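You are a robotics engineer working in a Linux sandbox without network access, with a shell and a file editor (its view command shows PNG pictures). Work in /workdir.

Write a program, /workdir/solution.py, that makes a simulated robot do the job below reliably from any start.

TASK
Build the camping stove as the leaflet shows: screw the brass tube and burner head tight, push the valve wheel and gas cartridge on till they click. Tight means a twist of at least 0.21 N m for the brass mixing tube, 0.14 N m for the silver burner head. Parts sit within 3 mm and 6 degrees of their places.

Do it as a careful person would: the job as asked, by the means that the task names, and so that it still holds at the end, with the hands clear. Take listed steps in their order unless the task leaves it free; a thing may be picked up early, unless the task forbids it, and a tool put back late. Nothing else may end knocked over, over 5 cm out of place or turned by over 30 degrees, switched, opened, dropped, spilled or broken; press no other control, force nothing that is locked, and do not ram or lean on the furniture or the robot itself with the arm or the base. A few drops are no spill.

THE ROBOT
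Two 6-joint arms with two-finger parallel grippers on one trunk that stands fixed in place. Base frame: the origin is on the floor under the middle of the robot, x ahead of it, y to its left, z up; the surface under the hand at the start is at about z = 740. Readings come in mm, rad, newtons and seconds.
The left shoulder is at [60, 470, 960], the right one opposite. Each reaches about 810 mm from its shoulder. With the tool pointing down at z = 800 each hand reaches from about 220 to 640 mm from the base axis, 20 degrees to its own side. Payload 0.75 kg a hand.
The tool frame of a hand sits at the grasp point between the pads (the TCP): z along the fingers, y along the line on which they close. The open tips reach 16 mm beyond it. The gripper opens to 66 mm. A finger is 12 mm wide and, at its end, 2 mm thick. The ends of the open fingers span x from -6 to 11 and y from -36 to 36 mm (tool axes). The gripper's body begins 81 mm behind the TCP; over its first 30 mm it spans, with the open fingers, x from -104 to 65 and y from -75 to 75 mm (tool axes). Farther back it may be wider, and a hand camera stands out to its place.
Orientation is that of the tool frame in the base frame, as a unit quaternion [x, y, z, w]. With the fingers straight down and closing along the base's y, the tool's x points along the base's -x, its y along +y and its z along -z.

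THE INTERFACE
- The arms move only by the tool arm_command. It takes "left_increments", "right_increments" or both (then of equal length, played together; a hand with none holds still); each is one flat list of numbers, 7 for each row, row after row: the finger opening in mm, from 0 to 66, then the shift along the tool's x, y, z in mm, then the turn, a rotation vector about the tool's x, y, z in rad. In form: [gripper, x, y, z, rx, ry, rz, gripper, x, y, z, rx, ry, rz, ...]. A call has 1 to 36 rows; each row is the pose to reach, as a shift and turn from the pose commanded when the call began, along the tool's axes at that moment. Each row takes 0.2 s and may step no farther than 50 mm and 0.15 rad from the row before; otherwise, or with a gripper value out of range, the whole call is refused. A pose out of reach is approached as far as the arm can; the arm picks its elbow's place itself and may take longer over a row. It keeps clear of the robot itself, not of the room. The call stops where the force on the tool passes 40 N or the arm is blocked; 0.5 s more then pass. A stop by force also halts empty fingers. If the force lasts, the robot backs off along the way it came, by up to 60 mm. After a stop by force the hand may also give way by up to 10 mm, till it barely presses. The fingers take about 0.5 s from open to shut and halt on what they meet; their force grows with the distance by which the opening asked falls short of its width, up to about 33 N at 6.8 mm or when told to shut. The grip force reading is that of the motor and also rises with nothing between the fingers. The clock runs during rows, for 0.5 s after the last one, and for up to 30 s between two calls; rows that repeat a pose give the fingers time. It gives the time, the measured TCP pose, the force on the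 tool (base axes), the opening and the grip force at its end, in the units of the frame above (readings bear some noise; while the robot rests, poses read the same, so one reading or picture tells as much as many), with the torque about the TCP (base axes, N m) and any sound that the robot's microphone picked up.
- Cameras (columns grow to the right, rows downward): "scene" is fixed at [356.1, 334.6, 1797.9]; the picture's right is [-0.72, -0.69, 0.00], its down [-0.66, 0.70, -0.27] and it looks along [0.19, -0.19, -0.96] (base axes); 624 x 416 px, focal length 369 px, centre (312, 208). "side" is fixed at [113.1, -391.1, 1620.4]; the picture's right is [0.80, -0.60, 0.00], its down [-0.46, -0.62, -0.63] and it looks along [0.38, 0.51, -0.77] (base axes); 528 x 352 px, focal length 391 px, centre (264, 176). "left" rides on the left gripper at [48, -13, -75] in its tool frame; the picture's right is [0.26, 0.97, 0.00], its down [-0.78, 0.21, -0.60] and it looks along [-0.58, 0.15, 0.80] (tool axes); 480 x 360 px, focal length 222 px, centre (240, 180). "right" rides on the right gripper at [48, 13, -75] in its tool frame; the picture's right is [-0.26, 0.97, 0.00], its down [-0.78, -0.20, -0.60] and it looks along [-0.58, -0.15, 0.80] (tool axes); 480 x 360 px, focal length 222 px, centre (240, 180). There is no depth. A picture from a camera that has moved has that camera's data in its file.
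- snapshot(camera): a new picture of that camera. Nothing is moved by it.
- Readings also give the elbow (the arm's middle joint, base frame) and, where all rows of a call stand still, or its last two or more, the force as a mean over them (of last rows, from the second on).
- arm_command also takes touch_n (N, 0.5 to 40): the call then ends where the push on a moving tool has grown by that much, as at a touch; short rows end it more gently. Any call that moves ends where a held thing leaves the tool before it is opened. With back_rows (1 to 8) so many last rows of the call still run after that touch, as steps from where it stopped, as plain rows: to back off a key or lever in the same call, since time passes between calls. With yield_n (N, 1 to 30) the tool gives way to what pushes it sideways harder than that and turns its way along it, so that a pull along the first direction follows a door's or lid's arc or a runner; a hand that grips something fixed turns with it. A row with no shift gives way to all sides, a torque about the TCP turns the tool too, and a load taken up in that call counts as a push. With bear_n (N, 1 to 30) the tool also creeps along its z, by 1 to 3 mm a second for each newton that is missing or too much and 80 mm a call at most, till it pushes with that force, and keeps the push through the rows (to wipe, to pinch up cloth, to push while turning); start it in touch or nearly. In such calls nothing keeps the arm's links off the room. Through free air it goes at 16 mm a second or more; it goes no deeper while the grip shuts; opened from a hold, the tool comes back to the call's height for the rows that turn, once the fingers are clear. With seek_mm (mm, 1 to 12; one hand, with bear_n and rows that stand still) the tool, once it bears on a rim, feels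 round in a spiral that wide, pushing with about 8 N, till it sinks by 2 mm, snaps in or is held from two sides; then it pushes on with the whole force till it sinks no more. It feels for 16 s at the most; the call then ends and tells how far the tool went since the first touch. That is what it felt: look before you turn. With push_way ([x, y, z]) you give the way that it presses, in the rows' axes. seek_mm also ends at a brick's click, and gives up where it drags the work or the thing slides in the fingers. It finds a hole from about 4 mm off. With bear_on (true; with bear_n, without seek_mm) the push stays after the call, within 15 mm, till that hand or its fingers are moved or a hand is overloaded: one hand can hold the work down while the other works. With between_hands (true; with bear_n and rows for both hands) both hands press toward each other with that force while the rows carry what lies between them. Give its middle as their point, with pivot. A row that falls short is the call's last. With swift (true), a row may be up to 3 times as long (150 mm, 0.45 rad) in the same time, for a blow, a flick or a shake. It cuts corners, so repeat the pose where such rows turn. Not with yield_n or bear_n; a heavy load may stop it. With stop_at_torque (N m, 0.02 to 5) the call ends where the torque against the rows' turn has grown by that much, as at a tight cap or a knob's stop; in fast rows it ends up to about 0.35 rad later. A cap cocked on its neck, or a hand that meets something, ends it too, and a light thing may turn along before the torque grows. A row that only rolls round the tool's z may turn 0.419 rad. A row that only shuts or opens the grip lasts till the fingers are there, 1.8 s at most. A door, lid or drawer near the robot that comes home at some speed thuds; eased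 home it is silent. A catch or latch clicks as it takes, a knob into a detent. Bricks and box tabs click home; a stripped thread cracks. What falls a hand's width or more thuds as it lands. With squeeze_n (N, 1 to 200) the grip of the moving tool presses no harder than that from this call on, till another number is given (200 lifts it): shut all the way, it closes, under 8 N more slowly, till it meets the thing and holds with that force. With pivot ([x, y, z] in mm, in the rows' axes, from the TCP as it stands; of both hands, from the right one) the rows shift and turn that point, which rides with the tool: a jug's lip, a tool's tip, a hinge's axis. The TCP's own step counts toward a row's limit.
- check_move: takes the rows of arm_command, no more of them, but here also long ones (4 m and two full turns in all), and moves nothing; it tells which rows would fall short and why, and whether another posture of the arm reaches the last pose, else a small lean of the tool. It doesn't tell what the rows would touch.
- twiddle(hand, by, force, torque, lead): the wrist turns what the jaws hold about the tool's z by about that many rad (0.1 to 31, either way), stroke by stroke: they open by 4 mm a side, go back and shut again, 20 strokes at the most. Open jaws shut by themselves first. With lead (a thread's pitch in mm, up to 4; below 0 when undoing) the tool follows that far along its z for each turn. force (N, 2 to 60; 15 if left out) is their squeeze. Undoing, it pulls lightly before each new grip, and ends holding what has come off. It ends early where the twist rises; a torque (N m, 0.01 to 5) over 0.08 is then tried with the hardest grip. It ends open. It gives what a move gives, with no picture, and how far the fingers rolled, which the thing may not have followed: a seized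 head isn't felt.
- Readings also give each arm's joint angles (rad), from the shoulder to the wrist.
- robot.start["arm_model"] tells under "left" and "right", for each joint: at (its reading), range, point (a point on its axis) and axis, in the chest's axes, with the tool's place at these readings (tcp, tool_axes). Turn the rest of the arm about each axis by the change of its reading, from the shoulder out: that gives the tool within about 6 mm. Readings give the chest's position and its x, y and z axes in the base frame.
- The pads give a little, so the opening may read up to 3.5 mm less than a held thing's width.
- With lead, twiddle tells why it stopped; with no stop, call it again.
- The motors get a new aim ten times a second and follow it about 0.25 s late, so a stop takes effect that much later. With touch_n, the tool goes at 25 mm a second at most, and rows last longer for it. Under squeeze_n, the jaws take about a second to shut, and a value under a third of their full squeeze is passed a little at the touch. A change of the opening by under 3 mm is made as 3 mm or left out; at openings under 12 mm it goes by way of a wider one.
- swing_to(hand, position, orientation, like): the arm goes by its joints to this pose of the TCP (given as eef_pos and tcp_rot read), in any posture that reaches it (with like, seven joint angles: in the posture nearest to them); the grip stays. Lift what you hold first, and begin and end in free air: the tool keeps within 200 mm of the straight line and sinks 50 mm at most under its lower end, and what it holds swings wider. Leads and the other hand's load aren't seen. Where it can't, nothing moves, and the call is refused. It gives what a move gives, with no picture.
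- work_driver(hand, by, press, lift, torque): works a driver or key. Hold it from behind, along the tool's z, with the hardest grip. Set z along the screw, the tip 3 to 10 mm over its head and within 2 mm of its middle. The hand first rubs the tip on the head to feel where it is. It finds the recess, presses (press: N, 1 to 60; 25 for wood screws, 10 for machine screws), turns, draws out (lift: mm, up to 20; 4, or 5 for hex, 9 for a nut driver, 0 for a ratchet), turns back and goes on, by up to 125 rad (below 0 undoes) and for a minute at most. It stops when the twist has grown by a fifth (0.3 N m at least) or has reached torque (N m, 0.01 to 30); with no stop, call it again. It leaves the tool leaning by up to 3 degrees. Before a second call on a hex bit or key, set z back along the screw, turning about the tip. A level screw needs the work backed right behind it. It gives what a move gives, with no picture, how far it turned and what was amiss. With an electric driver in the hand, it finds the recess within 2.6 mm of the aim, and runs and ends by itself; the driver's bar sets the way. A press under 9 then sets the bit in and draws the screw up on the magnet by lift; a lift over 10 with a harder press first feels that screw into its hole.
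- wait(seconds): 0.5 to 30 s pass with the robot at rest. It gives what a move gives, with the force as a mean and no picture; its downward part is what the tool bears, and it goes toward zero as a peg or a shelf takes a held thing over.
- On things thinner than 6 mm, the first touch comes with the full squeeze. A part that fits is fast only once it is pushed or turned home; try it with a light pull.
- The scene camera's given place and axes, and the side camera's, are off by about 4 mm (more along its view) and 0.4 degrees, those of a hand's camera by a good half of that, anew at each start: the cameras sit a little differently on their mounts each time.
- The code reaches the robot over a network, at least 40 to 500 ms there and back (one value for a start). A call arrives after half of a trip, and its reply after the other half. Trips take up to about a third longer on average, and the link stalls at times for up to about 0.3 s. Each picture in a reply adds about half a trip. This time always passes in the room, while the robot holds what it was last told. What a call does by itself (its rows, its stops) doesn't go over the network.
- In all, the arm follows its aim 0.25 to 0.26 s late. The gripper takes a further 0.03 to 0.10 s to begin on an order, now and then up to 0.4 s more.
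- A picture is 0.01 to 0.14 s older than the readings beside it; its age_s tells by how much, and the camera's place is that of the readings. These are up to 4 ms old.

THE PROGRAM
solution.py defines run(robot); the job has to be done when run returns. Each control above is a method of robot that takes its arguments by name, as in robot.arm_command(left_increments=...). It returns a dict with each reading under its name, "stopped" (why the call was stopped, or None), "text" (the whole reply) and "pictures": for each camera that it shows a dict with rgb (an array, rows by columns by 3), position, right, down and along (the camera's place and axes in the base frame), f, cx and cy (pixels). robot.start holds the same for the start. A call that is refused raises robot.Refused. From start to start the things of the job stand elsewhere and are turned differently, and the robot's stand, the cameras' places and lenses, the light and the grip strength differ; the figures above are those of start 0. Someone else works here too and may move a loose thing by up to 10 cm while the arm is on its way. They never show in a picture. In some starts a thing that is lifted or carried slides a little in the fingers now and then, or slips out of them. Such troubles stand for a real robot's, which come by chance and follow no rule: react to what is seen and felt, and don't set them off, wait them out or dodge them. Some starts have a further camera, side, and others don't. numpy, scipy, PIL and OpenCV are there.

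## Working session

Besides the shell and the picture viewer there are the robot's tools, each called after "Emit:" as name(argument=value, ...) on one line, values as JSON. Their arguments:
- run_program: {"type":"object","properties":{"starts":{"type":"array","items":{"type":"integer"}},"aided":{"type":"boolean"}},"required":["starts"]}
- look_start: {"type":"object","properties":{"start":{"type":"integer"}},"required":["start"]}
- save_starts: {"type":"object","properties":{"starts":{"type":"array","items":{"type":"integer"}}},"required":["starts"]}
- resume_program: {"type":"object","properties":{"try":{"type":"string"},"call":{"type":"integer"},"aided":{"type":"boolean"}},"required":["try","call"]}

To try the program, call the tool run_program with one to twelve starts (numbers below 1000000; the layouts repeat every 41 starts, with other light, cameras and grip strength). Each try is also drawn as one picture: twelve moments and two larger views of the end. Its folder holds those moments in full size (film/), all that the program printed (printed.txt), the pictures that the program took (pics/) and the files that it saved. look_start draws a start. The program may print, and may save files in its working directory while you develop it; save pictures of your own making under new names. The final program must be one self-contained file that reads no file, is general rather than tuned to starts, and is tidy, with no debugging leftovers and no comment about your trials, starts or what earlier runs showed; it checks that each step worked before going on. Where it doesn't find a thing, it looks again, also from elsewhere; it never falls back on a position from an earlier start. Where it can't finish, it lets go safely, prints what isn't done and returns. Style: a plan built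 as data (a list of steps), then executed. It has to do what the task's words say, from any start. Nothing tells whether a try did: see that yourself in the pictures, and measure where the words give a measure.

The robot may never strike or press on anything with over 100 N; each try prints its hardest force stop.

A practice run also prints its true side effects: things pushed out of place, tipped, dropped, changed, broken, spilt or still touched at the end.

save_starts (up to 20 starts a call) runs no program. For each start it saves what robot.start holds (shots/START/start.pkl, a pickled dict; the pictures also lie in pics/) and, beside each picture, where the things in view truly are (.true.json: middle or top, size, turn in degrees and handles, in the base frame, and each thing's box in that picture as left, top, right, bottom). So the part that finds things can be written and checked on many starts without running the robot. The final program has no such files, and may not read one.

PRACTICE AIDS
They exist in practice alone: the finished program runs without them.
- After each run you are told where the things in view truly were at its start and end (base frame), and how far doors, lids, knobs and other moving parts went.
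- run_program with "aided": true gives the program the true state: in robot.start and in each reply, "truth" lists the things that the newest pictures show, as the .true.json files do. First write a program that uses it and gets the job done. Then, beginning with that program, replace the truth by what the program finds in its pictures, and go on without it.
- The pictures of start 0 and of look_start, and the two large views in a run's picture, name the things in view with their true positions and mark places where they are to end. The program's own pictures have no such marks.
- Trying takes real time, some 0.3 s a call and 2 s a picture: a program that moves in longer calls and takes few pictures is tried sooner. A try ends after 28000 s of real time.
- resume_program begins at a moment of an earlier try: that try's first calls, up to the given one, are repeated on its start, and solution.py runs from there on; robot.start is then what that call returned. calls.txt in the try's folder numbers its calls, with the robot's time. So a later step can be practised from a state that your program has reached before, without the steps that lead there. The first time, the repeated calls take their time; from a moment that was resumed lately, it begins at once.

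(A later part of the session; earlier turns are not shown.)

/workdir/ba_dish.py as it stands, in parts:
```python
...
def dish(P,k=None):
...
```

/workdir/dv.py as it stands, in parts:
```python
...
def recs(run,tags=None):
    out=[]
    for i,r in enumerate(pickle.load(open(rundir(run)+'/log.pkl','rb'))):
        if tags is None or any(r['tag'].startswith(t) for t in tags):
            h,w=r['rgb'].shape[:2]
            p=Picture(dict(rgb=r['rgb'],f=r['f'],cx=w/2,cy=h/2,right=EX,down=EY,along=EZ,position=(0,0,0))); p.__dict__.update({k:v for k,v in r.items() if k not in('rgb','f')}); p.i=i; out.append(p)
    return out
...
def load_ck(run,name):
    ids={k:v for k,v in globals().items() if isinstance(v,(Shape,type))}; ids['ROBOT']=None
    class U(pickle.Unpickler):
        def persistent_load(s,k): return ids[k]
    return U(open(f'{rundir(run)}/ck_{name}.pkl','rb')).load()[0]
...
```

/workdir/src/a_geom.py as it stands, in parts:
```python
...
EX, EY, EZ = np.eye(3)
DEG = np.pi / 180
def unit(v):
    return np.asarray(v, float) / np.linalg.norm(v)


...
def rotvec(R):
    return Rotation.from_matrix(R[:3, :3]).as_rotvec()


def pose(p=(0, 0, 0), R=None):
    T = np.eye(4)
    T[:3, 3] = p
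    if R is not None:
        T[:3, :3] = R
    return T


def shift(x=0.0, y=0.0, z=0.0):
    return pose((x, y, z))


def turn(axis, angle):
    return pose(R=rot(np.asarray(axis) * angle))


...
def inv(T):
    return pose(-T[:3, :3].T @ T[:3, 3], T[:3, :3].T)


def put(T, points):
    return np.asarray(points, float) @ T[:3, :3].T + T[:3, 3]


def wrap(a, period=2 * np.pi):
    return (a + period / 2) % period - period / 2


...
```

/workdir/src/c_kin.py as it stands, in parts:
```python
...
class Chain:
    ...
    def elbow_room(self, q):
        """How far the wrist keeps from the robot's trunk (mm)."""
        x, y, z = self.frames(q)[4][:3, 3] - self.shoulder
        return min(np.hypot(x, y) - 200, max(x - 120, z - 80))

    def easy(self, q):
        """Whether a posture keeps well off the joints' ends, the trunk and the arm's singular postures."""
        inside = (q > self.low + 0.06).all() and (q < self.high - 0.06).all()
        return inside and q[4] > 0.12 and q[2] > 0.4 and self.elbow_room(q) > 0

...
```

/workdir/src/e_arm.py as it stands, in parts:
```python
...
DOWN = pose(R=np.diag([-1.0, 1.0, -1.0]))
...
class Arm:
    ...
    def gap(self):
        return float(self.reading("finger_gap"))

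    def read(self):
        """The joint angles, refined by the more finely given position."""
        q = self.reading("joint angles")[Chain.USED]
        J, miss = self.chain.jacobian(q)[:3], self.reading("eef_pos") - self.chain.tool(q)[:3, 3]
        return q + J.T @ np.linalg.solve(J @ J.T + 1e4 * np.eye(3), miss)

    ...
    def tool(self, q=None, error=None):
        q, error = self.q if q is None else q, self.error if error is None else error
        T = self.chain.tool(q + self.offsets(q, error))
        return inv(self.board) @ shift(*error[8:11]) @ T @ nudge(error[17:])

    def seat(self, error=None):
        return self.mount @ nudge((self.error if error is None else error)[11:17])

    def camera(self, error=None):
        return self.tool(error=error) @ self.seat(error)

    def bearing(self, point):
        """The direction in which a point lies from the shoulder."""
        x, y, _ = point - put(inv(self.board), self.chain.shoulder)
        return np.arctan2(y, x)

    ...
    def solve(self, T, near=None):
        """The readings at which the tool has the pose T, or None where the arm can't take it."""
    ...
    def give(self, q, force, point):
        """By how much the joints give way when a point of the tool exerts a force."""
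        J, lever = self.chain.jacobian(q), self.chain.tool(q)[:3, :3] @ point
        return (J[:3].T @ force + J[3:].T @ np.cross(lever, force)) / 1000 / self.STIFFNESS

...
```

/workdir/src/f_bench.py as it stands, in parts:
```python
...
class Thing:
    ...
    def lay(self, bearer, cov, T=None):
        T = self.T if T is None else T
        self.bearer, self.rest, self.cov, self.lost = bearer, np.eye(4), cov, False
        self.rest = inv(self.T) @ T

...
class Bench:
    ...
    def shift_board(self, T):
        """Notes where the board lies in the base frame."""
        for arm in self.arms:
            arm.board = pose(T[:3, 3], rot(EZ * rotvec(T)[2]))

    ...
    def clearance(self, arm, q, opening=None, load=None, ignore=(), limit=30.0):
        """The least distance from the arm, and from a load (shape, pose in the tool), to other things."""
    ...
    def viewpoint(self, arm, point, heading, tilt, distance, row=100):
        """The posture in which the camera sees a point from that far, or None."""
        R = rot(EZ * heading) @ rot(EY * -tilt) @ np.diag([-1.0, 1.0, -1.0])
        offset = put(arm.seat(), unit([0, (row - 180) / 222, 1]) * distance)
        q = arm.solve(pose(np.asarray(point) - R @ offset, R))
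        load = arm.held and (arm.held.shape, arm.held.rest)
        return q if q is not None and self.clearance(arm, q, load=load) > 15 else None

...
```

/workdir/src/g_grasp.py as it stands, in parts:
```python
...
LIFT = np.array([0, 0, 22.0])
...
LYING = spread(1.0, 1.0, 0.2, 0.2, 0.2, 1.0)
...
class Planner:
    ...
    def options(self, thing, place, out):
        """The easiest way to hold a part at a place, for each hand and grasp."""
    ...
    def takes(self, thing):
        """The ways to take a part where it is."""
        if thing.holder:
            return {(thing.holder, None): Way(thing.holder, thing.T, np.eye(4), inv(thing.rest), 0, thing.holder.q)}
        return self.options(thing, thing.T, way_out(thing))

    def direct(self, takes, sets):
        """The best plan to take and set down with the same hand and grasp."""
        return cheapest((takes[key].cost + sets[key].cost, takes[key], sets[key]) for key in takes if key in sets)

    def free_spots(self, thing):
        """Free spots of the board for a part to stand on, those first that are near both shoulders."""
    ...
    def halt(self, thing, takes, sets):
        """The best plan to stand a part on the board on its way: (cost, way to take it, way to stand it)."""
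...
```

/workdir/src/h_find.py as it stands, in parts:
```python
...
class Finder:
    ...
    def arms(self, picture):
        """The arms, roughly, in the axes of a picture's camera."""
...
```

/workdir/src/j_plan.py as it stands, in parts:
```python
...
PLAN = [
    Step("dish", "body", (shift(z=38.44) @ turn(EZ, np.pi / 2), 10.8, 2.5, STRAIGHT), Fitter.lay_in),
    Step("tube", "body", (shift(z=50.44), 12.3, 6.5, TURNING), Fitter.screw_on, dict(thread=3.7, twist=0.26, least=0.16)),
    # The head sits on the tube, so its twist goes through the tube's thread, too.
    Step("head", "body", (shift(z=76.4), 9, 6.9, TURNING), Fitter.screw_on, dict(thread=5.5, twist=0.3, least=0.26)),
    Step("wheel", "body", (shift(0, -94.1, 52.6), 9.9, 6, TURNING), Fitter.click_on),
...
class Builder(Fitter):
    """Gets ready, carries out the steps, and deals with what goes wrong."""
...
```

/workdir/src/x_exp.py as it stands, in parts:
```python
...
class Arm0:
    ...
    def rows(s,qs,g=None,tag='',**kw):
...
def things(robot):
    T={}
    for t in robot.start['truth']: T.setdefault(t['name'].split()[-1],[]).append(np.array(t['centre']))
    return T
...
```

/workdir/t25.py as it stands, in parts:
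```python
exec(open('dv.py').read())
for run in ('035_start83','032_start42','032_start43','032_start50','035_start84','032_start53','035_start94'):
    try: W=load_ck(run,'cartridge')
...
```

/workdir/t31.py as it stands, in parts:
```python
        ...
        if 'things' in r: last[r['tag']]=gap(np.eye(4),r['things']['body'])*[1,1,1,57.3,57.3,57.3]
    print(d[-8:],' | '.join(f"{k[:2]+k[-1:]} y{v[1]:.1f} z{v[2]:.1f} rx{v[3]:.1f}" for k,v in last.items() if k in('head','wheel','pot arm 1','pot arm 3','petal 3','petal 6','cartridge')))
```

```bash
cd /workdir && cat dv.py | head -60; cat mock.py; tail -3 runs/036_start132/calls.txt | cut -c1-300; sed -n '938,942p' runs/036_start132/calls.txt | cut -c1-400
```

```text
"""offline helpers, second generation"""
import json, pickle, glob, sys, time
for f in sorted(glob.glob('/workdir/src/[a-k]_*.py')): exec(open(f).read())
_s=open('/workdir/dev.py').read(); exec(_s[_s.index('def loadpic'):_s.index('def fitpix')])
_s=open('/workdir/ba.py').read(); exec(_s[_s.index('MOUNT='):])
np.set_printoptions(precision=2,suppress=True,linewidth=170)
def TRACE(*a): pass
def rundir(run): return sorted(glob.glob(f'/workdir/runs/{run}*'))[-1]
def recs(run,tags=None):
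    out=[]
    for i,r in enumerate(pickle.load(open(rundir(run)+'/log.pkl','rb'))):
        if tags is None or any(r['tag'].startswith(t) for t in tags):
            h,w=r['rgb'].shape[:2]
            p=Picture(dict(rgb=r['rgb'],f=r['f'],cx=w/2,cy=h/2,right=EX,down=EY,along=EZ,position=(0,0,0))); p.__dict__.update({k:v for k,v in r.items() if k not in('rgb','f')}); p.i=i; out.append(p)
    return out
def hands(p): return [(finger_shape(round(p.gap)),inv(p.cam)@p.tool,2.5)]
def label(im,t): cv2.putText(im,t,(3,12),0,.45,(255,0,255),1); return im
def showfits(ps,cols=4,s=400,crop='auto',out='/workdir/v/a.png',skip=('look',),gamma=.7):
    ims=[]
    for p in ps:
        sets=[(f[2],COL[i%5]) for i,f in enumerate(p.fits) if f[0] not in skip and len(f[2])]
        ims.append(label(draw(p,sets,s,crop if sets else None,gamma=gamma),f'{p.i} {p.tag} '+' '.join(f'{f[3]:.2f}' for f in p.fits)))
    tile(ims,cols,out)
def load_ck(run,name):
    ids={k:v for k,v in globals().items() if isinstance(v,(Shape,type))}; ids['ROBOT']=None
    class U(pickle.Unpickler):
        def persistent_load(s,k): return ids[k]
    return U(open(f'{rundir(run)}/ck_{name}.pkl','rb')).load()[0]
def NOTE(*a): pass
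"""kinematic stand-in for smoke tests: python mock.py START"""
import json,sys
exec(open('solution.py').read())
class Mock:
    class Refused(Exception): pass
    def __init__(s,n):
        s.start=pickle.load(open(f'shots/{n}/start.pkl','rb')); T=json.load(open(f'shots/{n}/pics/000_scene.true.json'))['things']
        names={t['name'] for t in T}
        s.start['truth']=T+[t for t in json.load(open(f'shots/{n}/pics/000_side.true.json'))['things'] if t['name'] not in names]
        s.C={k:Chain(s.start,k) for k in('left','right')}; s.r=dict(s.start); s.r['text']=''; s.calls=s.pics=0
        s.q={k:np.array(s.start[k+'_joint angles'])[Chain.USED] for k in s.C}; s.g={k:66 for k in s.C}
    def reply(s):
        s.r=dict(s.r); s.calls+=1
        for k,C in s.C.items():
            s.r[k+'_joint angles']=np.insert(s.q[k],2,0); s.r[k+'_eef_pos']=C.tool(s.q[k])[:3,3]
            g=s.g[k]; B=BENCH[0]; a=B.left if k=='left' else B.right
            for t in B.things.values():
                if t.shape in SORTS and (t is a.held or t.shape.distance(put(inv(t.T)@a.tool(s.q[k]),[[3,0,10],[3,0,0]]),5)<2.5): g=max(g,SORTS[t.shape].width-1.2)
            if g<2 and TAG[0]=="": g=26
            s.r[k+'_finger_gap']=g
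        return s.r
    def arm_command(s,**kw):
        for k,C in s.C.items():
            if k+'_increments' in kw:
                rows=np.array(kw[k+'_increments']).reshape(-1,7); T0=P=C.tool(s.q[k]); assert len(rows)<=36
                for r in rows:
                    T=T0@nudge(r[1:]); d=gap(P,T); assert np.linalg.norm(d[:3])<50 and np.linalg.norm(d[3:])<.15,d
                    s.q[k]=C.solve(T,s.q[k]); P=T; s.g[k]=r[0]; s.r['time_s']+=.2
                    assert (s.q[k]>C.low).all() and (s.q[k]<C.high).all(),s.q[k]
        s.r['time_s']+=.5; return s.reply()
    def snapshot(s,camera): s.pics+=1; return s.start
    def wait(s,**k): return s.reply()
    twiddle=swing_to=wait
def _look(s,arm):
    s.robot._r.pics+=1; p=type('P',(),{})(); p.located=True; return p
Bench.look=_look; Bench.measure=lambda s,*a,**k:True; Arm.BANDS=Arm.BANDS*1e-3
def checkpoint(*a): pass
Carrier.check_hold=lambda *a:None
Bench.fit=lambda *a,**k:type('F',(),dict(merit=0,support=0))()
def _sf(s,arm,p,thing,seat): return np.array([0,0,0,0,.08*(TAG[0]=='review' and not hasattr(thing,'redone') and thing.name[-1] in os.environ.get('REDO','')),0])
_h=Fitter.hold
def _hold(s,t):
    if not t.holder: t.redone=1
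    _h(s,t)
Fitter.hold=_hold
import os
def PEEK(*a): pass
Arm.SAG=0; WEIGHTS.clear()
Fitter.seat_fit=_sf
def TRACE(*a): pass
def tr(F): return {t['name'].split()[-1]:t for t in F.robot.start['truth']}
def fb(F): c=tr(F)['board']['centre']; F.true=shift(c[0],c[1]+60,755); F.bench.shift_board(F.true); F.cameras['scene']=inv(F.true)
def sv(F):
    for a in F.bench.arms: F.bench.park(a)
    for n in('dish','tube','head','wheel'):
        t=tr(F)[n]; th=F.bench.things[n]
        if th.lost: th.lay(None,LYING,inv(F.true)@shift(*t['centre'][:2],755)@turn(EZ,(t['yaw']+180)*DEG))
def loc(F,th): sv(F); assert F.close_look(th.T[:3,3]*[1,1,0],150+1.2*th.shape.ball[1])[0]
def ov(F,name,slid=0):
    a=F.bench.left; v=a.chain.tool(a.q)[:3,3]-put(F.true,(165,-500,0)); an=np.arctan2(v[1],v[0])-np.arctan2(790,-260)
    p=type('P',(),{})(); p.given=np.eye(4); return p,inv(F.true@shift(165,-500)@turn(EZ,an)@shift(-165,500))
Finder.find_board=fb; Finder.survey=sv; Finder.locate=loc; Finder.overview=ov
Bench.snapped=lambda s:np.random.rand()<.3 or getattr(s,'sn',0)
_sn=Bench.snapped
def sn(s): s.sn=_sn(s); return s.sn
Bench.snapped=sn
def li(s): s.sn=0
Bench.listen=li; Fitter.twist=lambda s,a:.4
if __name__=='__main__':
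  for n in sys.argv[1:]:
    m=Mock(int(n)); t0=time.time(); run(m); print('start',n,'calls',m.calls,'pics',m.pics,'robot s',round(m.r['time_s']),'cpu',round(time.time()-t0))
1037 2533.4 s arm_command
1038 2540.4 s arm_command
1039 2543.1 s arm_command
938 2344.2 s arm_command
939 2346.0 s arm_command
940 2347.9 s arm_command
941 2349.1 s arm_command
942 2350.2 s arm_command
```

```bash
cd /workdir && export OMP_NUM_THREADS=1 && cat > t33.py <<'EOF'
exec(open('dv.py').read())
for run in ('036_start132','036_start131','035_start107','032_start50','030_start0'):
    try: ps=[p for p in recs(run,['cartridge']) if p.side=='right']
    except Exception as e: print(run,e); continue
    W=load_ck('036_start132','cartridge'); arm=W.bench.right
    # posture with the tool nearest the seat
    p=min(ps,key=lambda p:np.linalg.norm(p.tool[:2,3]-[0,-225]))
    q=p.q; print(run,q,'tool',p.tool[:3,3],p.tool[:3,2])
    for F in (18,20,22):
        point=put(inv(p.tool),np.array([0,-120,83.]))
        g=arm.give(q,F*EY-3*EZ,point); g=g+g.clip(-arm.BANDS,arm.BANDS)
        d=gap(arm.chain.tool(q),arm.chain.tool(q+g)); print('  ',F,np.round(g,3),np.linalg.norm(d[:3]).round(1),np.linalg.norm(d[3:]).round(3))
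EOF
python t33.py
```

```text
036_start132 [ 0.61  0.7   1.47  0.12  0.5  -1.16] tool [  -3.91 -229.76   45.15] [ 0.33  0.26 -0.91]
   18 [ 0.11  0.01 -0.01  0.08 -0.02 -0.03] 69.1 0.106
   20 [ 0.12  0.   -0.02  0.09 -0.03 -0.03] 77.0 0.117
   22 [ 0.13  0.   -0.02  0.1  -0.03 -0.04] 84.9 0.128
036_start131 [ 0.57  0.61  1.64 -0.18  0.72 -0.98] tool [   3.09 -228.91   35.28] [ 0.18 -0.   -0.98]
   18 [ 0.1   0.   -0.02  0.13 -0.04  0.01] 66.4 0.123
   20 [ 0.1   0.   -0.02  0.15 -0.05  0.01] 73.9 0.138
   22 [ 0.12  0.   -0.02  0.16 -0.06  0.01] 81.5 0.154
035_start107 [ 0.63  0.49  1.86 -0.13  0.71 -0.78] tool [   1.59 -224.79   35.56] [ 0.17 -0.   -0.99]
   18 [ 0.08  0.   -0.02  0.11 -0.05 -0.03] 53.0 0.106
   20 [ 0.09  0.   -0.02  0.12 -0.05 -0.03] 59.0 0.119
   22 [ 0.1  -0.   -0.02  0.13 -0.06 -0.03] 65.0 0.131
032_start50 [ 0.59  0.72  1.46  0.12  0.5  -1.2 ] tool [   2.55 -225.62   40.52] [ 0.33  0.26 -0.91]
   18 [ 0.11  0.01 -0.01  0.08 -0.02 -0.03] 69.8 0.102
   20 [ 0.12  0.01 -0.01  0.09 -0.03 -0.03] 77.7 0.113
   22 [ 0.13  0.   -0.02  0.1  -0.03 -0.03] 85.7 0.124
030_start0 [ 0.68  0.76  1.34 -0.01  0.56 -0.93] tool [  -4.77 -235.87   43.72] [ 0.34  0.23 -0.91]
   18 [ 0.11  0.01 -0.01  0.07 -0.03 -0.05] 73.0 0.125
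   20 [ 0.12  0.01 -0.02  0.08 -0.04 -0.05] 81.3 0.138
   22 [ 0.13  0.   -0.02  0.09 -0.04 -0.05] 89.6 0.151
```

```bash
cd /workdir && ls runs/036_start134 runs/036_start134/film | tr '\n' ' '; awk '/CHECKPOINT dish/{f=1} f' runs/036_start134/notes.txt | cut -c1-170 | head -50; grep -h "left the tool\|slipped" runs/0[23]*/notes.txt | cut -c1-160 | head -20
```

```text
runs/036_start134: calls.txt ck_dish++++.pkl ck_dish+++.pkl ck_dish++.pkl ck_dish+.pkl ck_dish.pkl film film.png log.pkl notes.txt pics printed.txt solution.py  runs/036_start134/film: 00_0s.png 01_55s.png 02_111s.png 03_215s.png 04_232s.png 05_302s.png 06_387s.png 07_448s.png 08_533s.png 09_699s.png 10_829s.png 11_961s.png CHECKPOINT dish call 116
[328] STEP dish
  - board n941 sup0.81 z0.1 [-0.02  0.02  0.02 -0.    0.    0.  ] #43
  - board n170 sup0.73 z0.1 [-0.09  0.17  0.   -0.    0.    0.  ] #44
[345] spots dish [ -10.   -472.      1.06] [ -10.   -464.      0.94]
[345] spots tube [  36.   -182.      1.91] [  36.   -178.      1.81] [ 132.   -354.      0.31] [  84.   -312.      0.26]
[345] spots head [-148.   -212.      1.33] [-150.   -210.      1.17]
[345] spots wheel [-96.   -58.     1.47] [256.   480.     0.72] [   8.  -444.     0.5] [ -18.   -434.      0.49]
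  r look n49 sup0.88 z1.5 [-0.11  0.9  -0.16 -0.15 -0.05 -0.04] #45
  r dish n1121 sup0.68 z1.6 [-0.15 -1.39 -0.25  0.12 -0.12 -1.39] #45
  r dish n1129 sup0.69 z1.1 [-0.14 -1.36 -0.35  0.47 -0.46 -1.41] #45
  r dish n1133 sup0.53 z12.3 [  2.73 -17.1   -0.21   0.14   0.01   3.59] #45
[356] relay 4.15 direct 4.38
[356] direct 4.38 stretch 562.8 tilt 40.0 lean 0.0
  r look n24 sup0.88 z0.6 [-0.3   0.23 -0.01  0.01 -0.02 -0.01] #46
  r dish n1070 sup0.73 z1.2 [-0.82 -0.    0.15  0.13 -0.15 -0.04] #46
  r look n24 sup0.87 z0.3 [-0.14  0.24  0.06 -0.    0.01  0.01] #47
  r dish n946 sup0.74 z1.6 [ 0.23 -0.05  0.33 -0.02  0.06  0.  ] #47
  r look n24 sup0.86 z0.4 [-0.21  0.07 -0.06  0.01 -0.02  0.02] #48
  r dish n923 sup0.73 z0.8 [ 0.19  0.03 -0.14  0.07  0.04 -0.01] #48
[375] pick right dish gap 52.9 off [ 0.46 -0.16 -0.4  -0.02 -0.02  0.19]
[376] lifted 20.42 52.9
[376] direct 1.0 stretch 562.99 tilt 39.98 lean 0.0
[376] route 1 9
  !! call 135 arm_command t=389.1 ['stopped in row 6 (right hand): the held thing left the tool; the commanded pose is now the measured one']
[389] TROUBLE the dish slipped out of the right hand
CHECKPOINT dish+ call 135
[389] STEP dish
  - board n938 sup0.81 z0.2 [-0.14 -0.05  0.06 -0.   -0.   -0.03] #49
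  - board n170 sup0.70 z0.2 [-0.56 -0.12  0.02  0.   -0.    0.01] #50
[400] spots dish [  -6.   -190.      1.55] [   0.   -202.      1.54] [260.   474.     0.26]
[400] spots tube [ 130.   -352.      0.32] [  82.   -244.      0.26] [  84.   -312.      0.26] [  80.   -214.      0.25]
[400] spots head [-148.   -212.      1.33] [-148.   -210.      1.19] [  18.   -166.      0.24]
[400] spots wheel [-96.   -58.     1.46] [  56.   -202.      0.97] [  56.   -212.      0.93] [256.   480.     0.67]
  r look n104 sup0.78 z0.9 [-0.06 -0.5  -0.22  0.01  0.02 -0.02] #51
  r dish n1100 sup0.36 z1.9 [ 0.67 -1.85 -0.09  0.03 -0.08 -3.71] #51
  - board n939 sup0.81 z0.2 [ 0.   -0.    0.06 -0.   -0.   -0.  ] #52
  - board n171 sup0.70 z0.1 [-0.1  -0.03  0.02  0.   -0.    0.01] #53
[448] spots dish [  -6.   -190.      1.55] [  -2.   -200.      1.54]
[448] spots tube [ 130.   -352.      0.32] [  82.   -256.      0.26] [  82.   -310.      0.26] [  80.   -214.      0.25]
[448] spots head [-148.   -212.      1.32] [-148.   -210.      1.17]
[448] spots wheel [-96.   -58.     1.45] [  56.   -188.      0.65] [254.   468.     0.65] [  54.   -218.      0.59]
[448] spots dish [  -6.   -190.      1.55] [  -2.   -200.      1.54]
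  r look n103 sup0.79 z0.4 [-0.04 -0.15 -0.12 -0.04 -0.02  0.  ] #54
  r dish n1141 sup0.37 z1.7 [ 0.21 -1.54  0.03  0.04 -0.1  -3.49] #54
  r look n146 sup0.79 z1.0 [ 0.36  0.27  0.27 -0.02 -0.05  0.06] #55
  r dish n997 sup0.32 z2.0 [ 0.79 -2.34  0.22 -0.07 -0.01  0.75] #55
  r look n138 sup0.75 z0.4 [ 0.1   0.06  0.05 -0.02  0.03  0.01] #56
[489] spots dish
  r look n96 sup0.87 z0.7 [-0.    0.01 -0.17 -0.   -0.08  0.02] #57
  !! call 220 arm_command t=449.0 ['stopped in row 5 (right hand): the held thing left the tool; the commanded pose is now the measured one'] {}
  !! call 79 arm_command t=178.3 ['stopped in row 5 (left hand): the held thing left the tool; the commanded pose is now the measured one']
[178] TROUBLE the left hand was stopped: stopped in row 5 (left hand): the held thing left the tool; the commanded pose is now the measured one
  !! call 109 arm_command t=309.0 ['stopped in row 5 (right hand): the held thing left the tool; the commanded pose is now the measured one']
[309] TROUBLE the dish slipped out of the right hand
  !! call 104 arm_command t=311.1 ['stopped in row 14 (right hand): the held thing left the tool; the commanded pose is now the measured one']
[311] TROUBLE the dish slipped out of the right hand
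  !! call 79 arm_command t=231.8 ['stopped in row 5 (left hand): the held thing left the tool; the commanded pose is now the measured one']
[232] TROUBLE the left hand was stopped: stopped in row 5 (left hand): the held thing left the tool; the commanded pose is now the measured one
  !! call 110 arm_command t=272.4 ['stopped in row 4 (left hand): the held thing left the tool; the commanded pose is now the measured one']
[272] TROUBLE the left hand was stopped: stopped in row 4 (left hand): the held thing left the tool; the commanded pose is now the measured one
  !! call 138 arm_command t=308.5 ['stopped in row 1 (left hand): the held thing left the tool; the commanded pose is now the measured one']
[308] TROUBLE the left hand was stopped: stopped in row 1 (left hand): the held thing left the tool; the commanded pose is now the measured one
  !! call 166 arm_command t=346.6 ['stopped in row 5 (left hand): the held thing left the tool; the commanded pose is now the measured one']
[347] TROUBLE the left hand was stopped: stopped in row 5 (left hand): the held thing left the tool; the commanded pose is now the measured one
  !! call 76 arm_command t=262.3 ['stopped in row 5 (left hand): the held thing left the tool; the commanded pose is now the measured one']
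[262] TROUBLE the left hand was stopped: stopped in row 5 (left hand): the held thing left the tool; the commanded pose is now the measured one
  !! call 110 arm_command t=312.4 ['stopped in row 4 (left hand): the held thing left the tool; the commanded pose is now the measured one']
[312] TROUBLE the left hand was stopped: stopped in row 4 (left hand): the held thing left the tool; the commanded pose is now the measured one
  !! call 135 arm_command t=389.1 ['stopped in row 6 (right hand): the held thing left the tool; the commanded pose is now the measured one']
```

```bash
cd /workdir && for f in $(grep -l "left the tool\|slipped" runs/0[23]*/notes.txt); do echo "$f: $(grep -B6 -m1 'left the tool' $f | grep -E 'pick|lifted|route|left the' | sed -E 's/off.*//; s/arm_command//; s/\(.*//' | tr '\n' '|' | cut -c1-200)"; done; python - <<'EOF'
import cv2,glob
d='/workdir/runs/036_start134/'
a=cv2.imread(d+'film/06_387s.png'); print(a.shape)
EOF
export OMP_NUM_THREADS=1; python vf.py 036_start134 51 56 s=330 cols=3 2>&1 | tail -2; cat vf.py | head -12
```

```text
runs/029_start20/notes.txt: [447] pick right head gap 40.3 |  !! call 220  t=449.0 ['stopped in row 5 |
runs/032_start49/notes.txt:   !! call 79  t=178.3 ['stopped in row 5 |
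runs/035_start121/notes.txt: [302] pick right dish gap 52.8 |[304] lifted 21.19 52.6|  !! call 109  t=309.0 ['stopped in row 5 |
runs/035_start84/notes.txt: [304] pick right dish gap 53.1 |[307] lifted 23.44 53.1|  !! call 104  t=311.1 ['stopped in row 14 |
runs/035_start90/notes.txt:   !! call 79  t=231.8 ['stopped in row 5 |
runs/035_start91/notes.txt:   !! call 76  t=262.3 ['stopped in row 5 |
runs/036_start134/notes.txt: [375] pick right dish gap 52.9 |[376] lifted 20.42 52.9|[376] route 1 9|  !! call 135  t=389.1 ['stopped in row 6 |
runs/036_start145/notes.txt: 
(400, 640, 3)
"""python vf.py RUN i j k ... [crop=x0,y0,x1,y1] : overlays of logged fits"""
exec(open('dv.py').read())
a=sys.argv[2:]; o=dict(x.split('=') for x in a if '=' in x); R=recs(sys.argv[1])
ps=[R[int(i)] for i in a if '=' not in i]
showfits(ps,cols=int(o.get('cols',3)),s=int(o.get('s',400)) if 'crop' not in o else float(o.get('s',3)),crop=eval(o['crop']) if 'crop' in o else 'auto',skip=o.get('skip','look,far,body').split(','))
```

View /workdir/runs/036_start134/film/06_387s.png

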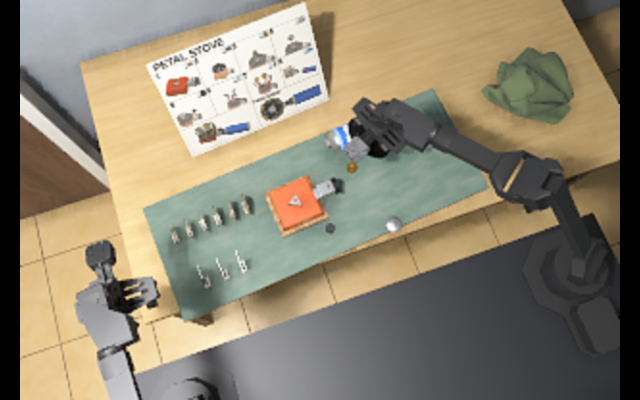

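View /workdir/v/a.png

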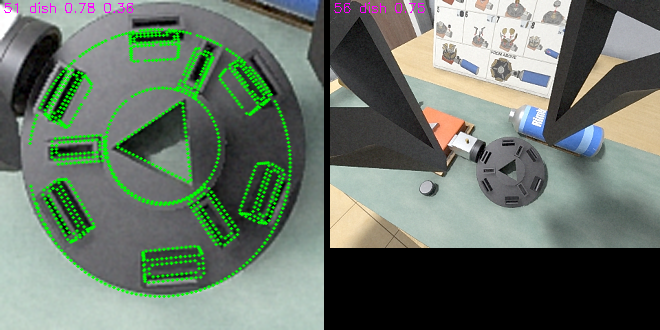

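```bash
cd /workdir && cat > t34.py <<'EOF'
import re,glob,sys,numpy as np
def arr(s): return np.array(s.replace('[',' ').replace(']',' ').split(),float)
for f in sorted(glob.glob(f'runs/{sys.argv[1]}*/notes.txt')):
    step='';rows=[];cur=None
    for l in open(f):
        m=re.match(r'\[\d+\] STEP (.*)',l)
        if m: step=m[1]; cur=None
        if not step.startswith('p'): continue
        if re.match(r'\[\d+\]   try',l): cur=[step.replace('pot arm ','A').replace('petal ','P')+':'+l.split()[2]]; rows.append(cur); rim=11 if 'pot' in step else 10
        m=re.match(r'\[\d+\]   (toward|push) .*?(-?[\d.]+) -> (\[.*?\])',l)
        if m and cur is not None:
            v=arr(m[3])
            if m[1]=='push' or float(m[2])<rim: cur.append(f"{'F' if m[1]=='push' else ''}{v[2]:.0f}"+(f"(x{v[0]:.0f}y{v[1]:.0f})" if abs(v[0])>2.4 or abs(v[1])>2 else ''))
            else: cur=None
        if 'judged' in l and cur is not None: cur.append('J'); cur=None
    print(f[9:-10],' | '.join(' '.join(r) for r in rows)[:900])
EOF
python t34.py 036
```

```text
start124 A1:0 5 F1 J | A2:0 7 2 F0 J | A3:0 7 3 F1 J | P1:0 5 F1 J | P2:0 7 6 F6 | P2:0 6 6 F6 | P2:0 6 6 F6 | P2:0 14(x3y-2) 14(x4y-3) F14(x4y-0)
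start127 A1:0 13(x4y-1) 13(x4y-1) F13(x3y-1) | A1:1 12(x4y-0) 12(x4y-0) F12 | A1:2 11 3 F1 J | A2:0 11 2 F2 J | A3:0 3 F0 J | P1:0 4 F3 J | P2:0 3 F-0 J | P3:0 4 F2 J | P4:0 4 F2 J | P5:0 1 F0 J | P6:0 6 2 F1 J
start128 A1:0 10 9 F2 F-1(x-2y2) J | A2:0 4 F0 J | A3:0 5 F1 J | P1:0 8 4 F1 J | P2:0 5 F1 J | P3:0 6 6 F6 | P3:0 6 6 F6 | P3:0 13(x1y2) 5 F5 J | P4:0 5 F4 J | P5:0 2 F-0 J | P6:0 8 1 F-1 J
start129 A1:0 13(x3y-0) 13(x5y-0) F13 | A1:1 5 F2(x-2y0) J | A2:0 5 F3 J | A3:0 5 F4 J | P1:0 8 8 F-2(x-4y0) F-2(x-4y-0) J | P2:0 11 11(x3y-2) F3 F3 J | P3:0 3 F1 J | P4:0 4 F3 J | P5:0 14 14 F9(x10y-1) | P5:1 11 11 F8(x9y-1) | P5:2 5(x-2y3) F5(x-1y3)
start131 A1:0 10 11 F1(x-3y0) F1(x-3y-0) J | A2:0 4 F1 J | A3:0 12 12(x-3y-0) F1 F1 J | P1:0 5 2 F1 J | P2:0 4 F0 J | P3:0 3 F1 J | P4:0 5 F2 J | P5:0 13 13 F13(x3y-0) | P5:0 12 12 F12(x4y-0) | P5:1 12 12 F11(x2y-0) | P5:2 11 11 F11(x3y-0) | P5:0 7(x-4y2) 6(x-4y1) F5 | P5:0 9 9 F8 | P5:1 7 5 F3 J | P6:0 4 F2 J | A1:0 6 F-0(x-3y1) J | A1:0 6 4 F-0 J | P2:0 5 F3 J | P5:0 4 F-2(x2y-0) J | A1:0 4 F1 J | A1:0 5 F0 J | P5:0 4 F-1 J
start132 A1:0 12(x3y-1) 12(x5y-2) F2(x-3y0) F1(x-3y-0) J | A2:0 11 11(x-3y-4) F11 | A2:1 9 5 F2 J | A3:0 5 F0 J | P1:0 10(x4y2) 10(x4y2) F-1(x-4y-0) F-1(x-3y-0) J | P2:0 1 F0 J | P3:0 3 F1 J | P4:0 4 F2 J | P5:0 5 -0 F-1 J | P6:0 5 F0 J
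start134 
start139 A1:0 5 F1 J | A2:0 6 F4 J | A3:0 8 4 F-0 J | P1:0 10(x4y-1) 10(x5y-0) F6 | P1:0 7 7 F2(x-5y-0) F-0(x-7y0) J | P1:0 5 3 F3 J | P1:0 4 F4 J | P1:0 9(x3y0) 9(x3y0) F9 | P1:1 8 8 F8 | P1:2 8 8 F8
start145 A1:0 5 F1 J | A2:0 5 F0 J | A3:0 4 F0 J | P1:0 9 9(x3y2) F1(x-3y-1) F1 J | P2:0 9 4 F2 J | P3:0 8 2 F-0 J | P4:0 4 F3 J | P5:0 4 F-0 J | P6:0 4 F0 J
start146 
start153 
start162 A1:0 10 10(x3y-0) F1 F1 J | A2:0 5 F2 J | A3:0 8 8 F7 | A3:0 12(x-3y-1) 11(x-3y-1) F11 | A3:1 12 12 F12 | A3:2 12 12 F12 | A3:0 22(x-5y-1) 23(x-5y-1) F21 | A3:0 21(x-4y-2) 21(x-5y-2) F21(x-3y-1) | A3:0 21(x-5y-2) 21(x-6y-3) F20(x-3y-2)
```

```bash
cd /workdir && for s in 127 128 129 139 162 131; do echo -n "$s: "; awk '/STEP p/{f=1; printf "| %s%s ", substr($3,1,2), $NF} /STEP (cart|rev)/{f=0} f&&/ near /{sub("sup0","",$4); printf "%s/%s ", $4, substr($3,2)} f&&/shown/{printf "S "}' runs/036_start$s/notes.txt | cut -c1-520; echo; done; cat t30.py
```

```text
127: | po1 S .67/73 .76/72 .76/65 .70/71 | po2 S .83/76 .83/77 | po3 S .78/73 .83/73 | pe1 .84/61 .74/69 .71/69 | pe2 S .72/54 .76/53 | pe3 S .77/50 .78/50 | pe4 S .74/55 .69/55 | pe5 S .74/76 .76/76 | pe6 S .81/54 .78/54 

128: | po1 .72/71 .78/72 | po2 .85/66 .83/64 | po3 .81/72 .82/71 | pe1 .81/75 .83/75 | pe2 .74/56 .73/56 | pe3 .63/54 .65/53 | pe3 .63/53 .68/54 | pe3 .67/55 .68/55 | pe4 .68/55 .75/54 | pe5 .79/79 .79/78 | pe6 .72/50 .83/48 

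129: | po1 S .64/61 .76/49 .64/50 | po2 S .84/58 .73/59 | po3 S .77/66 .86/66 | pe1 S .73/68 .75/68 | pe2 .71/51 .73/51 | pe3 .76/51 .75/50 | pe4 .64/54 .70/54 | pe5 .73/79 .72/79 .57/79 .52/79 | pe5 | pe5 | pe5 | pe5 

139: | po1 .76/69 .86/39 | po2 .66/24 .87/24 | po3 .77/96 .82/36 .80/36 | pe1 .78/64 .78/61 .71/61 | pe1 .48/61 .63/61 | pe1 .67/56 .64/56 | pe1 .68/55 .67/56 | pe1 .49/57 .53/56 .58/57 .60/57 .58/56 

162: | po1 .71/66 .80/45 | po2 .77/27 .70/26 | po3 .71/94 .78/36 .72/36 | po3 .79/36 .70/36 .75/36 .71/36 | po3 .69/36 .57/36 | po3 .74/36 .60/36 | po3 .77/36 .59/36 .81/36 

131: | po1 .72/68 .85/39 | po2 .63/101 .78/101 | po3 .75/97 .86/37 .82/37 | pe1 .83/66 .80/61 .77/61 | pe2 .69/68 .71/68 .83/68 | pe3 .74/55 .75/55 | pe4 .75/52 .75/51 | pe5 .66/76 .65/76 | pe5 .59/77 .61/77 .60/77 .50/78 | pe5 .40/76 .41/76 | pe5 .38/76 .43/76 .45/76 | pe6 .81/55 .79/55 | po1 S .75/69 .78/36 | po1 S .73/72 .77/42 | pe2 .78/48 .80/48 | pe5 .40/91 .53/77 | po1 S .68/70 .71/46 | po1 S .75/72 .74/49 | pe5 .38/90 .45/74 

exec(open('dv.py').read())
for run,ck in (('036_start128','petal3+'),('036_start124','petal2+'),('036_start162','potarm3+')):
    W=load_ck(run,ck); B=W.bench
    arm=[a for a in B.arms if a.held][0]; thing=arm.held; other=B.other(arm)
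    point=put(inv(arm.board),(340,arm.chain.shoulder[1]/8,950))
    T=pose(point)@turn(EZ,arm.bearing(point))@DOWN; arm.q=arm.solve(T)
    p=put(thing.T,thing.shape.ball[0]); print(run,arm.side,p,arm.q)
    for farther in (0,60):
      for more in np.arange(0,1.1,.2):
        heading,tilt,distance=other.bearing(p),.2+more,190+farther
        R = rot(EZ * heading) @ rot(EY * -tilt) @ np.diag([-1.0, 1.0, -1.0])
        offset = put(other.seat(), unit([0, (100 - 180) / 222, 1]) * distance)
        Tt=pose(p - R @ offset, R); q=other.solve(Tt)
        print(farther,round(more,1),q, q is not None and B.clearance(other,q), other.chain.solve(other.board@Tt))
```

```bash
cd /workdir && export OMP_NUM_THREADS=1 && cat > t35.py <<'EOF'
exec(open('dv.py').read())
W=load_ck('036_start128','petal3+'); B=W.bench
for arm in B.arms:
  other=B.other(arm)
  for P,ht,vt,dist in (((330,0,930),.6,.7,180),((330,0,930),.7,.8,170),((340,0,940),.7,.8,170),((360,0,930),.7,.8,170),((360,0,950),.6,.8,180),((360,0,950),.8,.7,160)):
    point=put(inv(arm.board),P)
    arm.q=arm.parking; other.q=other.parking; arm.held=other.held=None
    qv=B.viewpoint(other,point,other.bearing(point),vt,dist)
    if qv is None: print('none'); continue
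    other.q=qv; ray=unit(point-other.camera()[:3,3])
    T=pose(point)@turn(EZ,arm.bearing(point))@turn(EY,-ht)@DOWN@shift(z=-25); r=T[:3,:3].T@ray
    roll=wrap(np.arctan2(r[1],r[0])-np.pi/2,np.pi); T=T@turn(EZ,roll); q=arm.solve(T); arm.q=q; arm.opening=0; other.opening=66
    print(arm.side,P,ht,vt,dist,'roll',round(roll,2),'face',(T[:3,1]@ray).round(2),'clear',B.clearance(other,qv,limit=99).round(),B.clearance(arm,q,limit=99).round(),q,qv,arm.chain.easy(q),other.chain.easy(qv),round(other.chain.elbow_room(qv)))
EOF
python t35.py
```

```text
left (330, 0, 930) 0.6 0.7 180 roll -0.67 face 0.97 clear -11.0 16.0 [ 1.03  0.3   1.68 -0.01  0.61  0.51] [ 1.03  0.04  1.88  0.06  0.51 -0.04] True True 118
left (330, 0, 930) 0.7 0.8 170 roll -0.63 face 0.99 clear -5.0 22.0 [1.03 0.26 1.78 0.01 0.44 0.46] [ 1.03  0.03  1.97  0.08  0.32 -0.06] True True 93
left (340, 0, 940) 0.7 0.8 170 roll -0.61 face 0.99 clear -6.0 21.0 [1.01 0.26 1.74 0.01 0.48 0.44] [ 1.01  0.03  1.94  0.07  0.36 -0.06] True True 103
left (360, 0, 930) 0.7 0.8 170 roll -0.57 face 0.99 clear -10.0 17.0 [0.98 0.31 1.71 0.   0.46 0.4 ] [ 0.98  0.08  1.91  0.07  0.33 -0.06] True True 93
left (360, 0, 950) 0.6 0.8 180 roll -0.55 face 0.98 clear -8.0 19.0 [ 0.98  0.32  1.57 -0.01  0.69  0.4 ] [ 0.98  0.02  1.9   0.06  0.41 -0.05] True True 118
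left (360, 0, 950) 0.8 0.7 160 roll -0.65 face 0.98 clear -14.0 8.0 [0.98 0.25 1.78 0.03 0.35 0.45] [ 0.98  0.13  1.73  0.06  0.57 -0.04] True True 126
right (330, 0, 930) 0.6 0.7 180 roll 0.68 face -0.97 clear -11.0 18.0 [1.03 0.28 1.69 0.05 0.56 0.64] [ 1.02  0.05  1.88  0.01  0.56 -0.18] True True 113
right (330, 0, 930) 0.7 0.8 170 roll 0.64 face -0.99 clear -4.0 20.0 [1.03 0.24 1.79 0.06 0.39 0.6 ] [ 1.02  0.04  1.98  0.04  0.37 -0.22] True True 88
right (340, 0, 940) 0.7 0.8 170 roll 0.62 face -0.99 clear -4.0 20.0 [1.02 0.24 1.75 0.05 0.43 0.58] [ 1.    0.04  1.94  0.04  0.4  -0.21] True True 98
right (360, 0, 930) 0.7 0.8 170 roll 0.57 face -0.99 clear -7.0 19.0 [0.99 0.29 1.72 0.05 0.41 0.53] [ 0.97  0.09  1.91  0.04  0.38 -0.21] True True 88
right (360, 0, 950) 0.6 0.8 180 roll 0.56 face -0.98 clear -8.0 23.0 [0.99 0.3  1.58 0.05 0.64 0.52] [ 0.97  0.03  1.9   0.02  0.45 -0.19] True True 113
right (360, 0, 950) 0.8 0.7 160 roll 0.65 face -0.98 clear -14.0 10.0 [0.99 0.23 1.79 0.07 0.3  0.6 ] [ 0.97  0.14  1.73  0.    0.62 -0.17] True True 122
```

```bash
cd /workdir && export OMP_NUM_THREADS=1 && cat > t35.py <<'EOF'
exec(open('dv.py').read())
W=load_ck('036_start128','petal3+'); B=W.bench
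for arm in B.arms[:1]:
  other=B.other(arm)
  for P,ht,vt,dist,row in [((x,0,930),ht,vt,d,row) for x in (350,) for ht in (.6,.8) for vt,row in ((.7,100),(.4,180),(.6,180),(.4,230)) for d in (180,210)]:
    point=put(inv(arm.board),P)
    arm.q=arm.parking; other.q=other.parking; arm.held=other.held=None
    qv=B.viewpoint(other,point,other.bearing(point),vt,dist,row)
    if qv is None: print('none'); continue
    other.q=qv; ray=unit(point-other.camera()[:3,3])
    T=pose(point)@turn(EZ,arm.bearing(point))@turn(EY,-ht)@DOWN@shift(z=-25); r=T[:3,:3].T@ray
    roll=wrap(np.arctan2(r[1],r[0])-np.pi/2,np.pi); T=T@turn(EZ,roll); q=arm.solve(T); arm.q=q; arm.opening=0; other.opening=66
    print(ht,vt,dist,row,'roll',round(roll,2),'face',(T[:3,1]@ray).round(2),'clear',round(B.clearance(other,qv,limit=99)),round(B.clearance(arm,q,limit=99)),q[[1,2,4]],qv[[1,2,4]],round(other.chain.elbow_room(qv)),'tcp z',round(other.tool()[2,3]))
EOF
python t35.py
```

```text
0.6 0.7 180 100 roll -0.63 face 0.96 clear -14 13 [0.33 1.63 0.62] [0.07 1.84 0.52] 118 tcp z 245
0.6 0.7 210 100 roll -0.63 face 0.96 clear -1 26 [0.33 1.63 0.62] [-0.03  1.89  0.56] 134 tcp z 261
0.6 0.4 180 180 roll -0.54 face 0.96 clear -12 -4 [0.33 1.63 0.62] [0.18 1.68 0.86] 117 tcp z 213
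0.6 0.4 210 180 roll -0.54 face 0.96 clear 3 20 [0.33 1.63 0.62] [0.09 1.76 0.88] 133 tcp z 229
0.6 0.6 180 180 roll -0.44 face 0.99 clear -5 3 [0.33 1.63 0.62] [0.1  1.92 0.5 ] 82 tcp z 197
0.6 0.6 210 180 roll -0.44 face 0.99 clear 15 25 [0.33 1.63 0.62] [-0.    2.01  0.51] 93 tcp z 207
0.6 0.4 180 230 roll -0.39 face 0.99 clear -23 -23 [0.33 1.63 0.62] [0.18 1.82 0.73] 81 tcp z 177
0.6 0.4 210 230 roll -0.39 face 0.99 clear -9 -9 [0.33 1.63 0.62] [0.08 1.91 0.73] 91 tcp z 187
0.8 0.7 180 100 roll -0.66 face 0.99 clear -4 25 [0.27 1.83 0.29] [0.07 1.84 0.52] 118 tcp z 245
0.8 0.7 210 100 roll -0.66 face 0.99 clear 8 41 [0.27 1.83 0.29] [-0.03  1.89  0.56] 134 tcp z 261
0.8 0.4 180 180 roll -0.58 face 0.98 clear -4 6 [0.27 1.83 0.29] [0.18 1.68 0.86] 117 tcp z 213
0.8 0.4 210 180 roll -0.58 face 0.98 clear 15 21 [0.27 1.83 0.29] [0.09 1.76 0.88] 133 tcp z 229
0.8 0.6 180 180 roll -0.45 face 1.0 clear 10 14 [0.27 1.83 0.29] [0.1  1.92 0.5 ] 82 tcp z 197
0.8 0.6 210 180 roll -0.45 face 1.0 clear 26 26 [0.27 1.83 0.29] [-0.    2.01  0.51] 93 tcp z 207
0.8 0.4 180 230 roll -0.41 face 1.0 clear -7 -8 [0.27 1.83 0.29] [0.18 1.82 0.73] 81 tcp z 177
0.8 0.4 210 230 roll -0.41 face 1.0 clear 2 2 [0.27 1.83 0.29] [0.08 1.91 0.73] 91 tcp z 187
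```

```bash
cd /workdir && export OMP_NUM_THREADS=1 && awk '/CHECKPOINT dish/{f=1} f' runs/036_start146/notes.txt | grep -v "board n\|spots" | cut -c1-140 | head -12; cat > t36.py <<'EOF'
exec(open('dv.py').read())
W=load_ck('036_start146','dish+'); B=W.bench; P=W.planner; th=W.things['dish']; seat=W.seat(PLAN[0])
print('board',B.left.board[:3,3],rotvec(B.left.board)/DEG,{n:W.things[n].T[:3,3] for n in('dish','tube','head','wheel')},rotvec(th.T)/DEG)
t0=time.time(); takes=P.takes(th); sets=P.options(th,seat.T,seat.out); print(time.time()-t0)
f=lambda ws:[(a.side[0],k,round(np.arccos(-w.grasp[2,2])/DEG),round(w.cost,1)) for (a,k),w in ws.items()]
print('takes',f(takes)); print('sets',f(sets))
for T in itertools.islice(P.free_spots(th),15):
    there=P.options(th,T,LIFT); print(T[:2,3],len(there),round(P.direct(takes,there)[0],1),round(P.direct(there,sets)[0],1),f(there)[:0])
EOF
python t36.py
```

```text
CHECKPOINT dish call 118
[391] STEP dish
  r look n39 sup0.88 z1.3 [ 0.77  0.82  0.16 -0.07  0.03  0.02] #42
  r dish n1151 sup0.71 z2.3 [-0.23  1.19  0.54  0.1   0.13 -1.94] #42
  r dish n1156 sup0.71 z1.2 [-0.41  1.27  1.06  0.54  0.47 -1.88] #42
  r dish n1151 sup0.71 z11.8 [  1.02 -15.31   0.55   0.09   0.15  13.04] #42
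[420] relay inf direct inf
[420] TROUBLE no hand can bring the dish to its place
CHECKPOINT dish+ call 126
[420] STEP dish
  r look n37 sup0.89 z1.1 [ 0.8   0.72  0.13 -0.05  0.02 -0.  ] #45
  r dish n1199 sup0.72 z1.5 [-0.01  0.08  0.35  0.04  0.16  0.  ] #45
board [505.78 200.89 756.76] [0.  0.  5.5] {'dish': array([  47.03, -483.35,    0.54]), 'tube': array([-157.56, -128.91,   -0.11]), 'head': array([ -64.81, -272.32,   -0.05]), 'wheel': array([ -50.08, -218.74,    0.07])} [ 0.09  0.14 13.06]
0.4840514659881592
takes [('r', 0, 0, np.float64(1.0)), ('r', 1, 0, np.float64(1.0)), ('r', 2, 10, np.float64(0.3)), ('r', 3, 10, np.float64(0.7)), ('r', 4, 10, np.float64(0.7)), ('r', 5, 10, np.float64(3.1)), ('r', 6, 20, np.float64(0.4)), ('r', 7, 20, np.float64(0.8)), ('r', 8, 20, np.float64(0.8)), ('r', 10, 30, np.float64(1.2)), ('r', 11, 30, np.float64(1.2)), ('r', 12, 30, np.float64(1.2)), ('r', 15, 40, np.float64(2.0)), ('r', 16, 40, np.float64(2.0)), ('r', 19, 50, np.float64(3.1)), ('r', 20, 50, np.float64(3.1))]
sets [('l', 0, 0, np.float64(0.0)), ('l', 1, 0, np.float64(0.1)), ('l', 2, 10, np.float64(0.1)), ('l', 3, 10, np.float64(0.1)), ('l', 4, 10, np.float64(0.2)), ('l', 5, 10, np.float64(0.3)), ('l', 6, 20, np.float64(0.4)), ('l', 7, 20, np.float64(0.4)), ('l', 8, 20, np.float64(0.5)), ('l', 9, 20, np.float64(0.9)), ('l', 10, 30, np.float64(1.3)), ('l', 11, 30, np.float64(1.0)), ('l', 12, 30, np.float64(1.0)), ('l', 13, 30, np.float64(1.9)), ('l', 15, 40, np.float64(1.7)), ('l', 16, 40, np.float64(1.6)), ('l', 18, 50, np.float64(5.6)), ('l', 19, 50, np.float64(2.7)), ('l', 20, 50, np.float64(2.6)), ('l', 21, 50, np.float64(4.4))]
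[-135. -340.] 22 0.4 inf []
[-115. -360.] 22 0.4 inf []
[-135. -380.] 22 0.5 inf []
[ -85. -370.] 22 0.5 inf []
[-105. -390.] 22 0.4 inf []
[ -55. -370.] 18 0.4 inf []
[-135. -410.] 22 0.5 inf []
[   5. -340.] 19 1.2 inf []
[ -15. -360.] 20 0.6 inf []
[ -75. -400.] 22 0.4 inf []
[-105. -420.] 22 0.4 inf []
[ -35. -390.] 22 0.5 inf []
[-135. -440.] 22 0.5 inf []
[  15. -370.] 20 0.9 inf []
[  -5. -390.] 21 0.5 inf []
```

```bash
cd /workdir && export OMP_NUM_THREADS=1 && cat > t37.py <<'EOF'
exec(open('dv.py').read())
def world(n):
    R=type('R',(),{})(); R.start=pickle.load(open(f'shots/{n}/start.pkl','rb'))
    T=json.load(open(f'shots/{n}/pics/000_scene.true.json'))['things']; names={t['name'] for t in T}
    T+=[t for t in json.load(open(f'shots/{n}/pics/000_side.true.json'))['things'] if t['name'] not in names] if glob.glob(f'shots/{n}/pics/000_side.true.json') else []
    tr={t['name'].split()[-1]:t for t in T}; W=Builder(R); c=tr['board']['centre']; B0=shift(c[0],c[1]+60,755)
    W.bench.shift_board(B0@shift(165,-500)@turn(EZ,5.3*DEG*(c[0]>490))@shift(-165,500))
    for a in W.bench.arms: a.q=a.parking
    for k in('dish','tube','head','wheel'):
        if k in tr: W.things[k].lay(None,LYING,inv(B0)@shift(*tr[k]['centre'][:2],755)@turn(EZ,(tr[k]['yaw']+180)*DEG))
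    return W
if __name__=='__main__':
  for n in map(int,sys.argv[1:]):
    W=world(n); P=W.planner; dish=W.things['dish']; seat=W.seat(PLAN[0]); mc=lambda ws:round(min([w.cost for w in ws.values()],default=np.inf),1)
    takes=P.takes(dish); sets=P.options(dish,seat.T,seat.out); d=P.direct(takes,sets)[0]; h=P.halt(dish,takes,sets)[0] if d>3 else 0
    out=[]
    a=[mc(P.takes(W.things[k])) for k in('tube','head','wheel')]
    dish.rest=seat.T
    b=[mc(P.takes(W.things[k])) for k in('tube','head','wheel')]
    print(n,'dish',round(d,1),round(h,1),*[f'{k} {W.things[k].T[:2,3].round()} {x}->{y}' for k,x,y in zip(('tube','head','wheel'),a,b) if y>1.5],flush=True)
EOF
(python t37.py $(seq 0 2 39) > v/o1.txt 2>&1 &  python t37.py $(seq 1 2 39) > v/o2.txt 2>&1; wait); sort -n v/o1.txt v/o2.txt | cut -c1-150
```

```text
0 dish inf 1.2
1 dish inf 1.3
2 dish 6.7 2.0
3 dish 3.6 2.6 tube [ 98. -30.] 1.7->2.0
4 dish inf 7.6 tube [150. -14.] 2.9->2.9
5 dish inf 2.0 wheel [  27. -226.] 1.6->1.6
6 dish inf 1.2
7 dish 2.5 0
8 dish 0.9 0
9 dish 5.1 3.0
10 dish 1.1 0
11 dish 3.5 3.5
12 dish 8.3 1.5
13 dish inf 1.5 head [  33. -159.] 2.1->3.1
14 dish 3.4 3.5
15 dish 6.8 0.2
16 dish 1.2 0
17 dish inf 1.3
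18 dish 2.8 0
19 dish 1.2 0
20 dish 1.4 0
21 dish inf 1.2 tube [110. -46.] 2.4->2.8
22 dish 2.8 0
23 dish inf inf
24 dish 6.7 1.1
25 dish 0.6 0
26 dish inf 0.5
27 dish 1.1 0
28 dish 4.8 1.3
29 dish inf 1.2
30 dish 2.4 0 head [ 88. -23.] inf->inf
31 dish 2.4 0
32 dish 6.7 3.3
33 dish 4.5 0.8 wheel [129. -97.] 4.4->inf
34 dish inf 0.5
35 dish inf 0.5 head [ 97. -95.] 1.4->1.7
36 dish inf 1.2 head [  37. -184.] 2.7->2.7
37 dish 6.8 0.2
38 dish inf 2.8
39 dish 2.8 0
```

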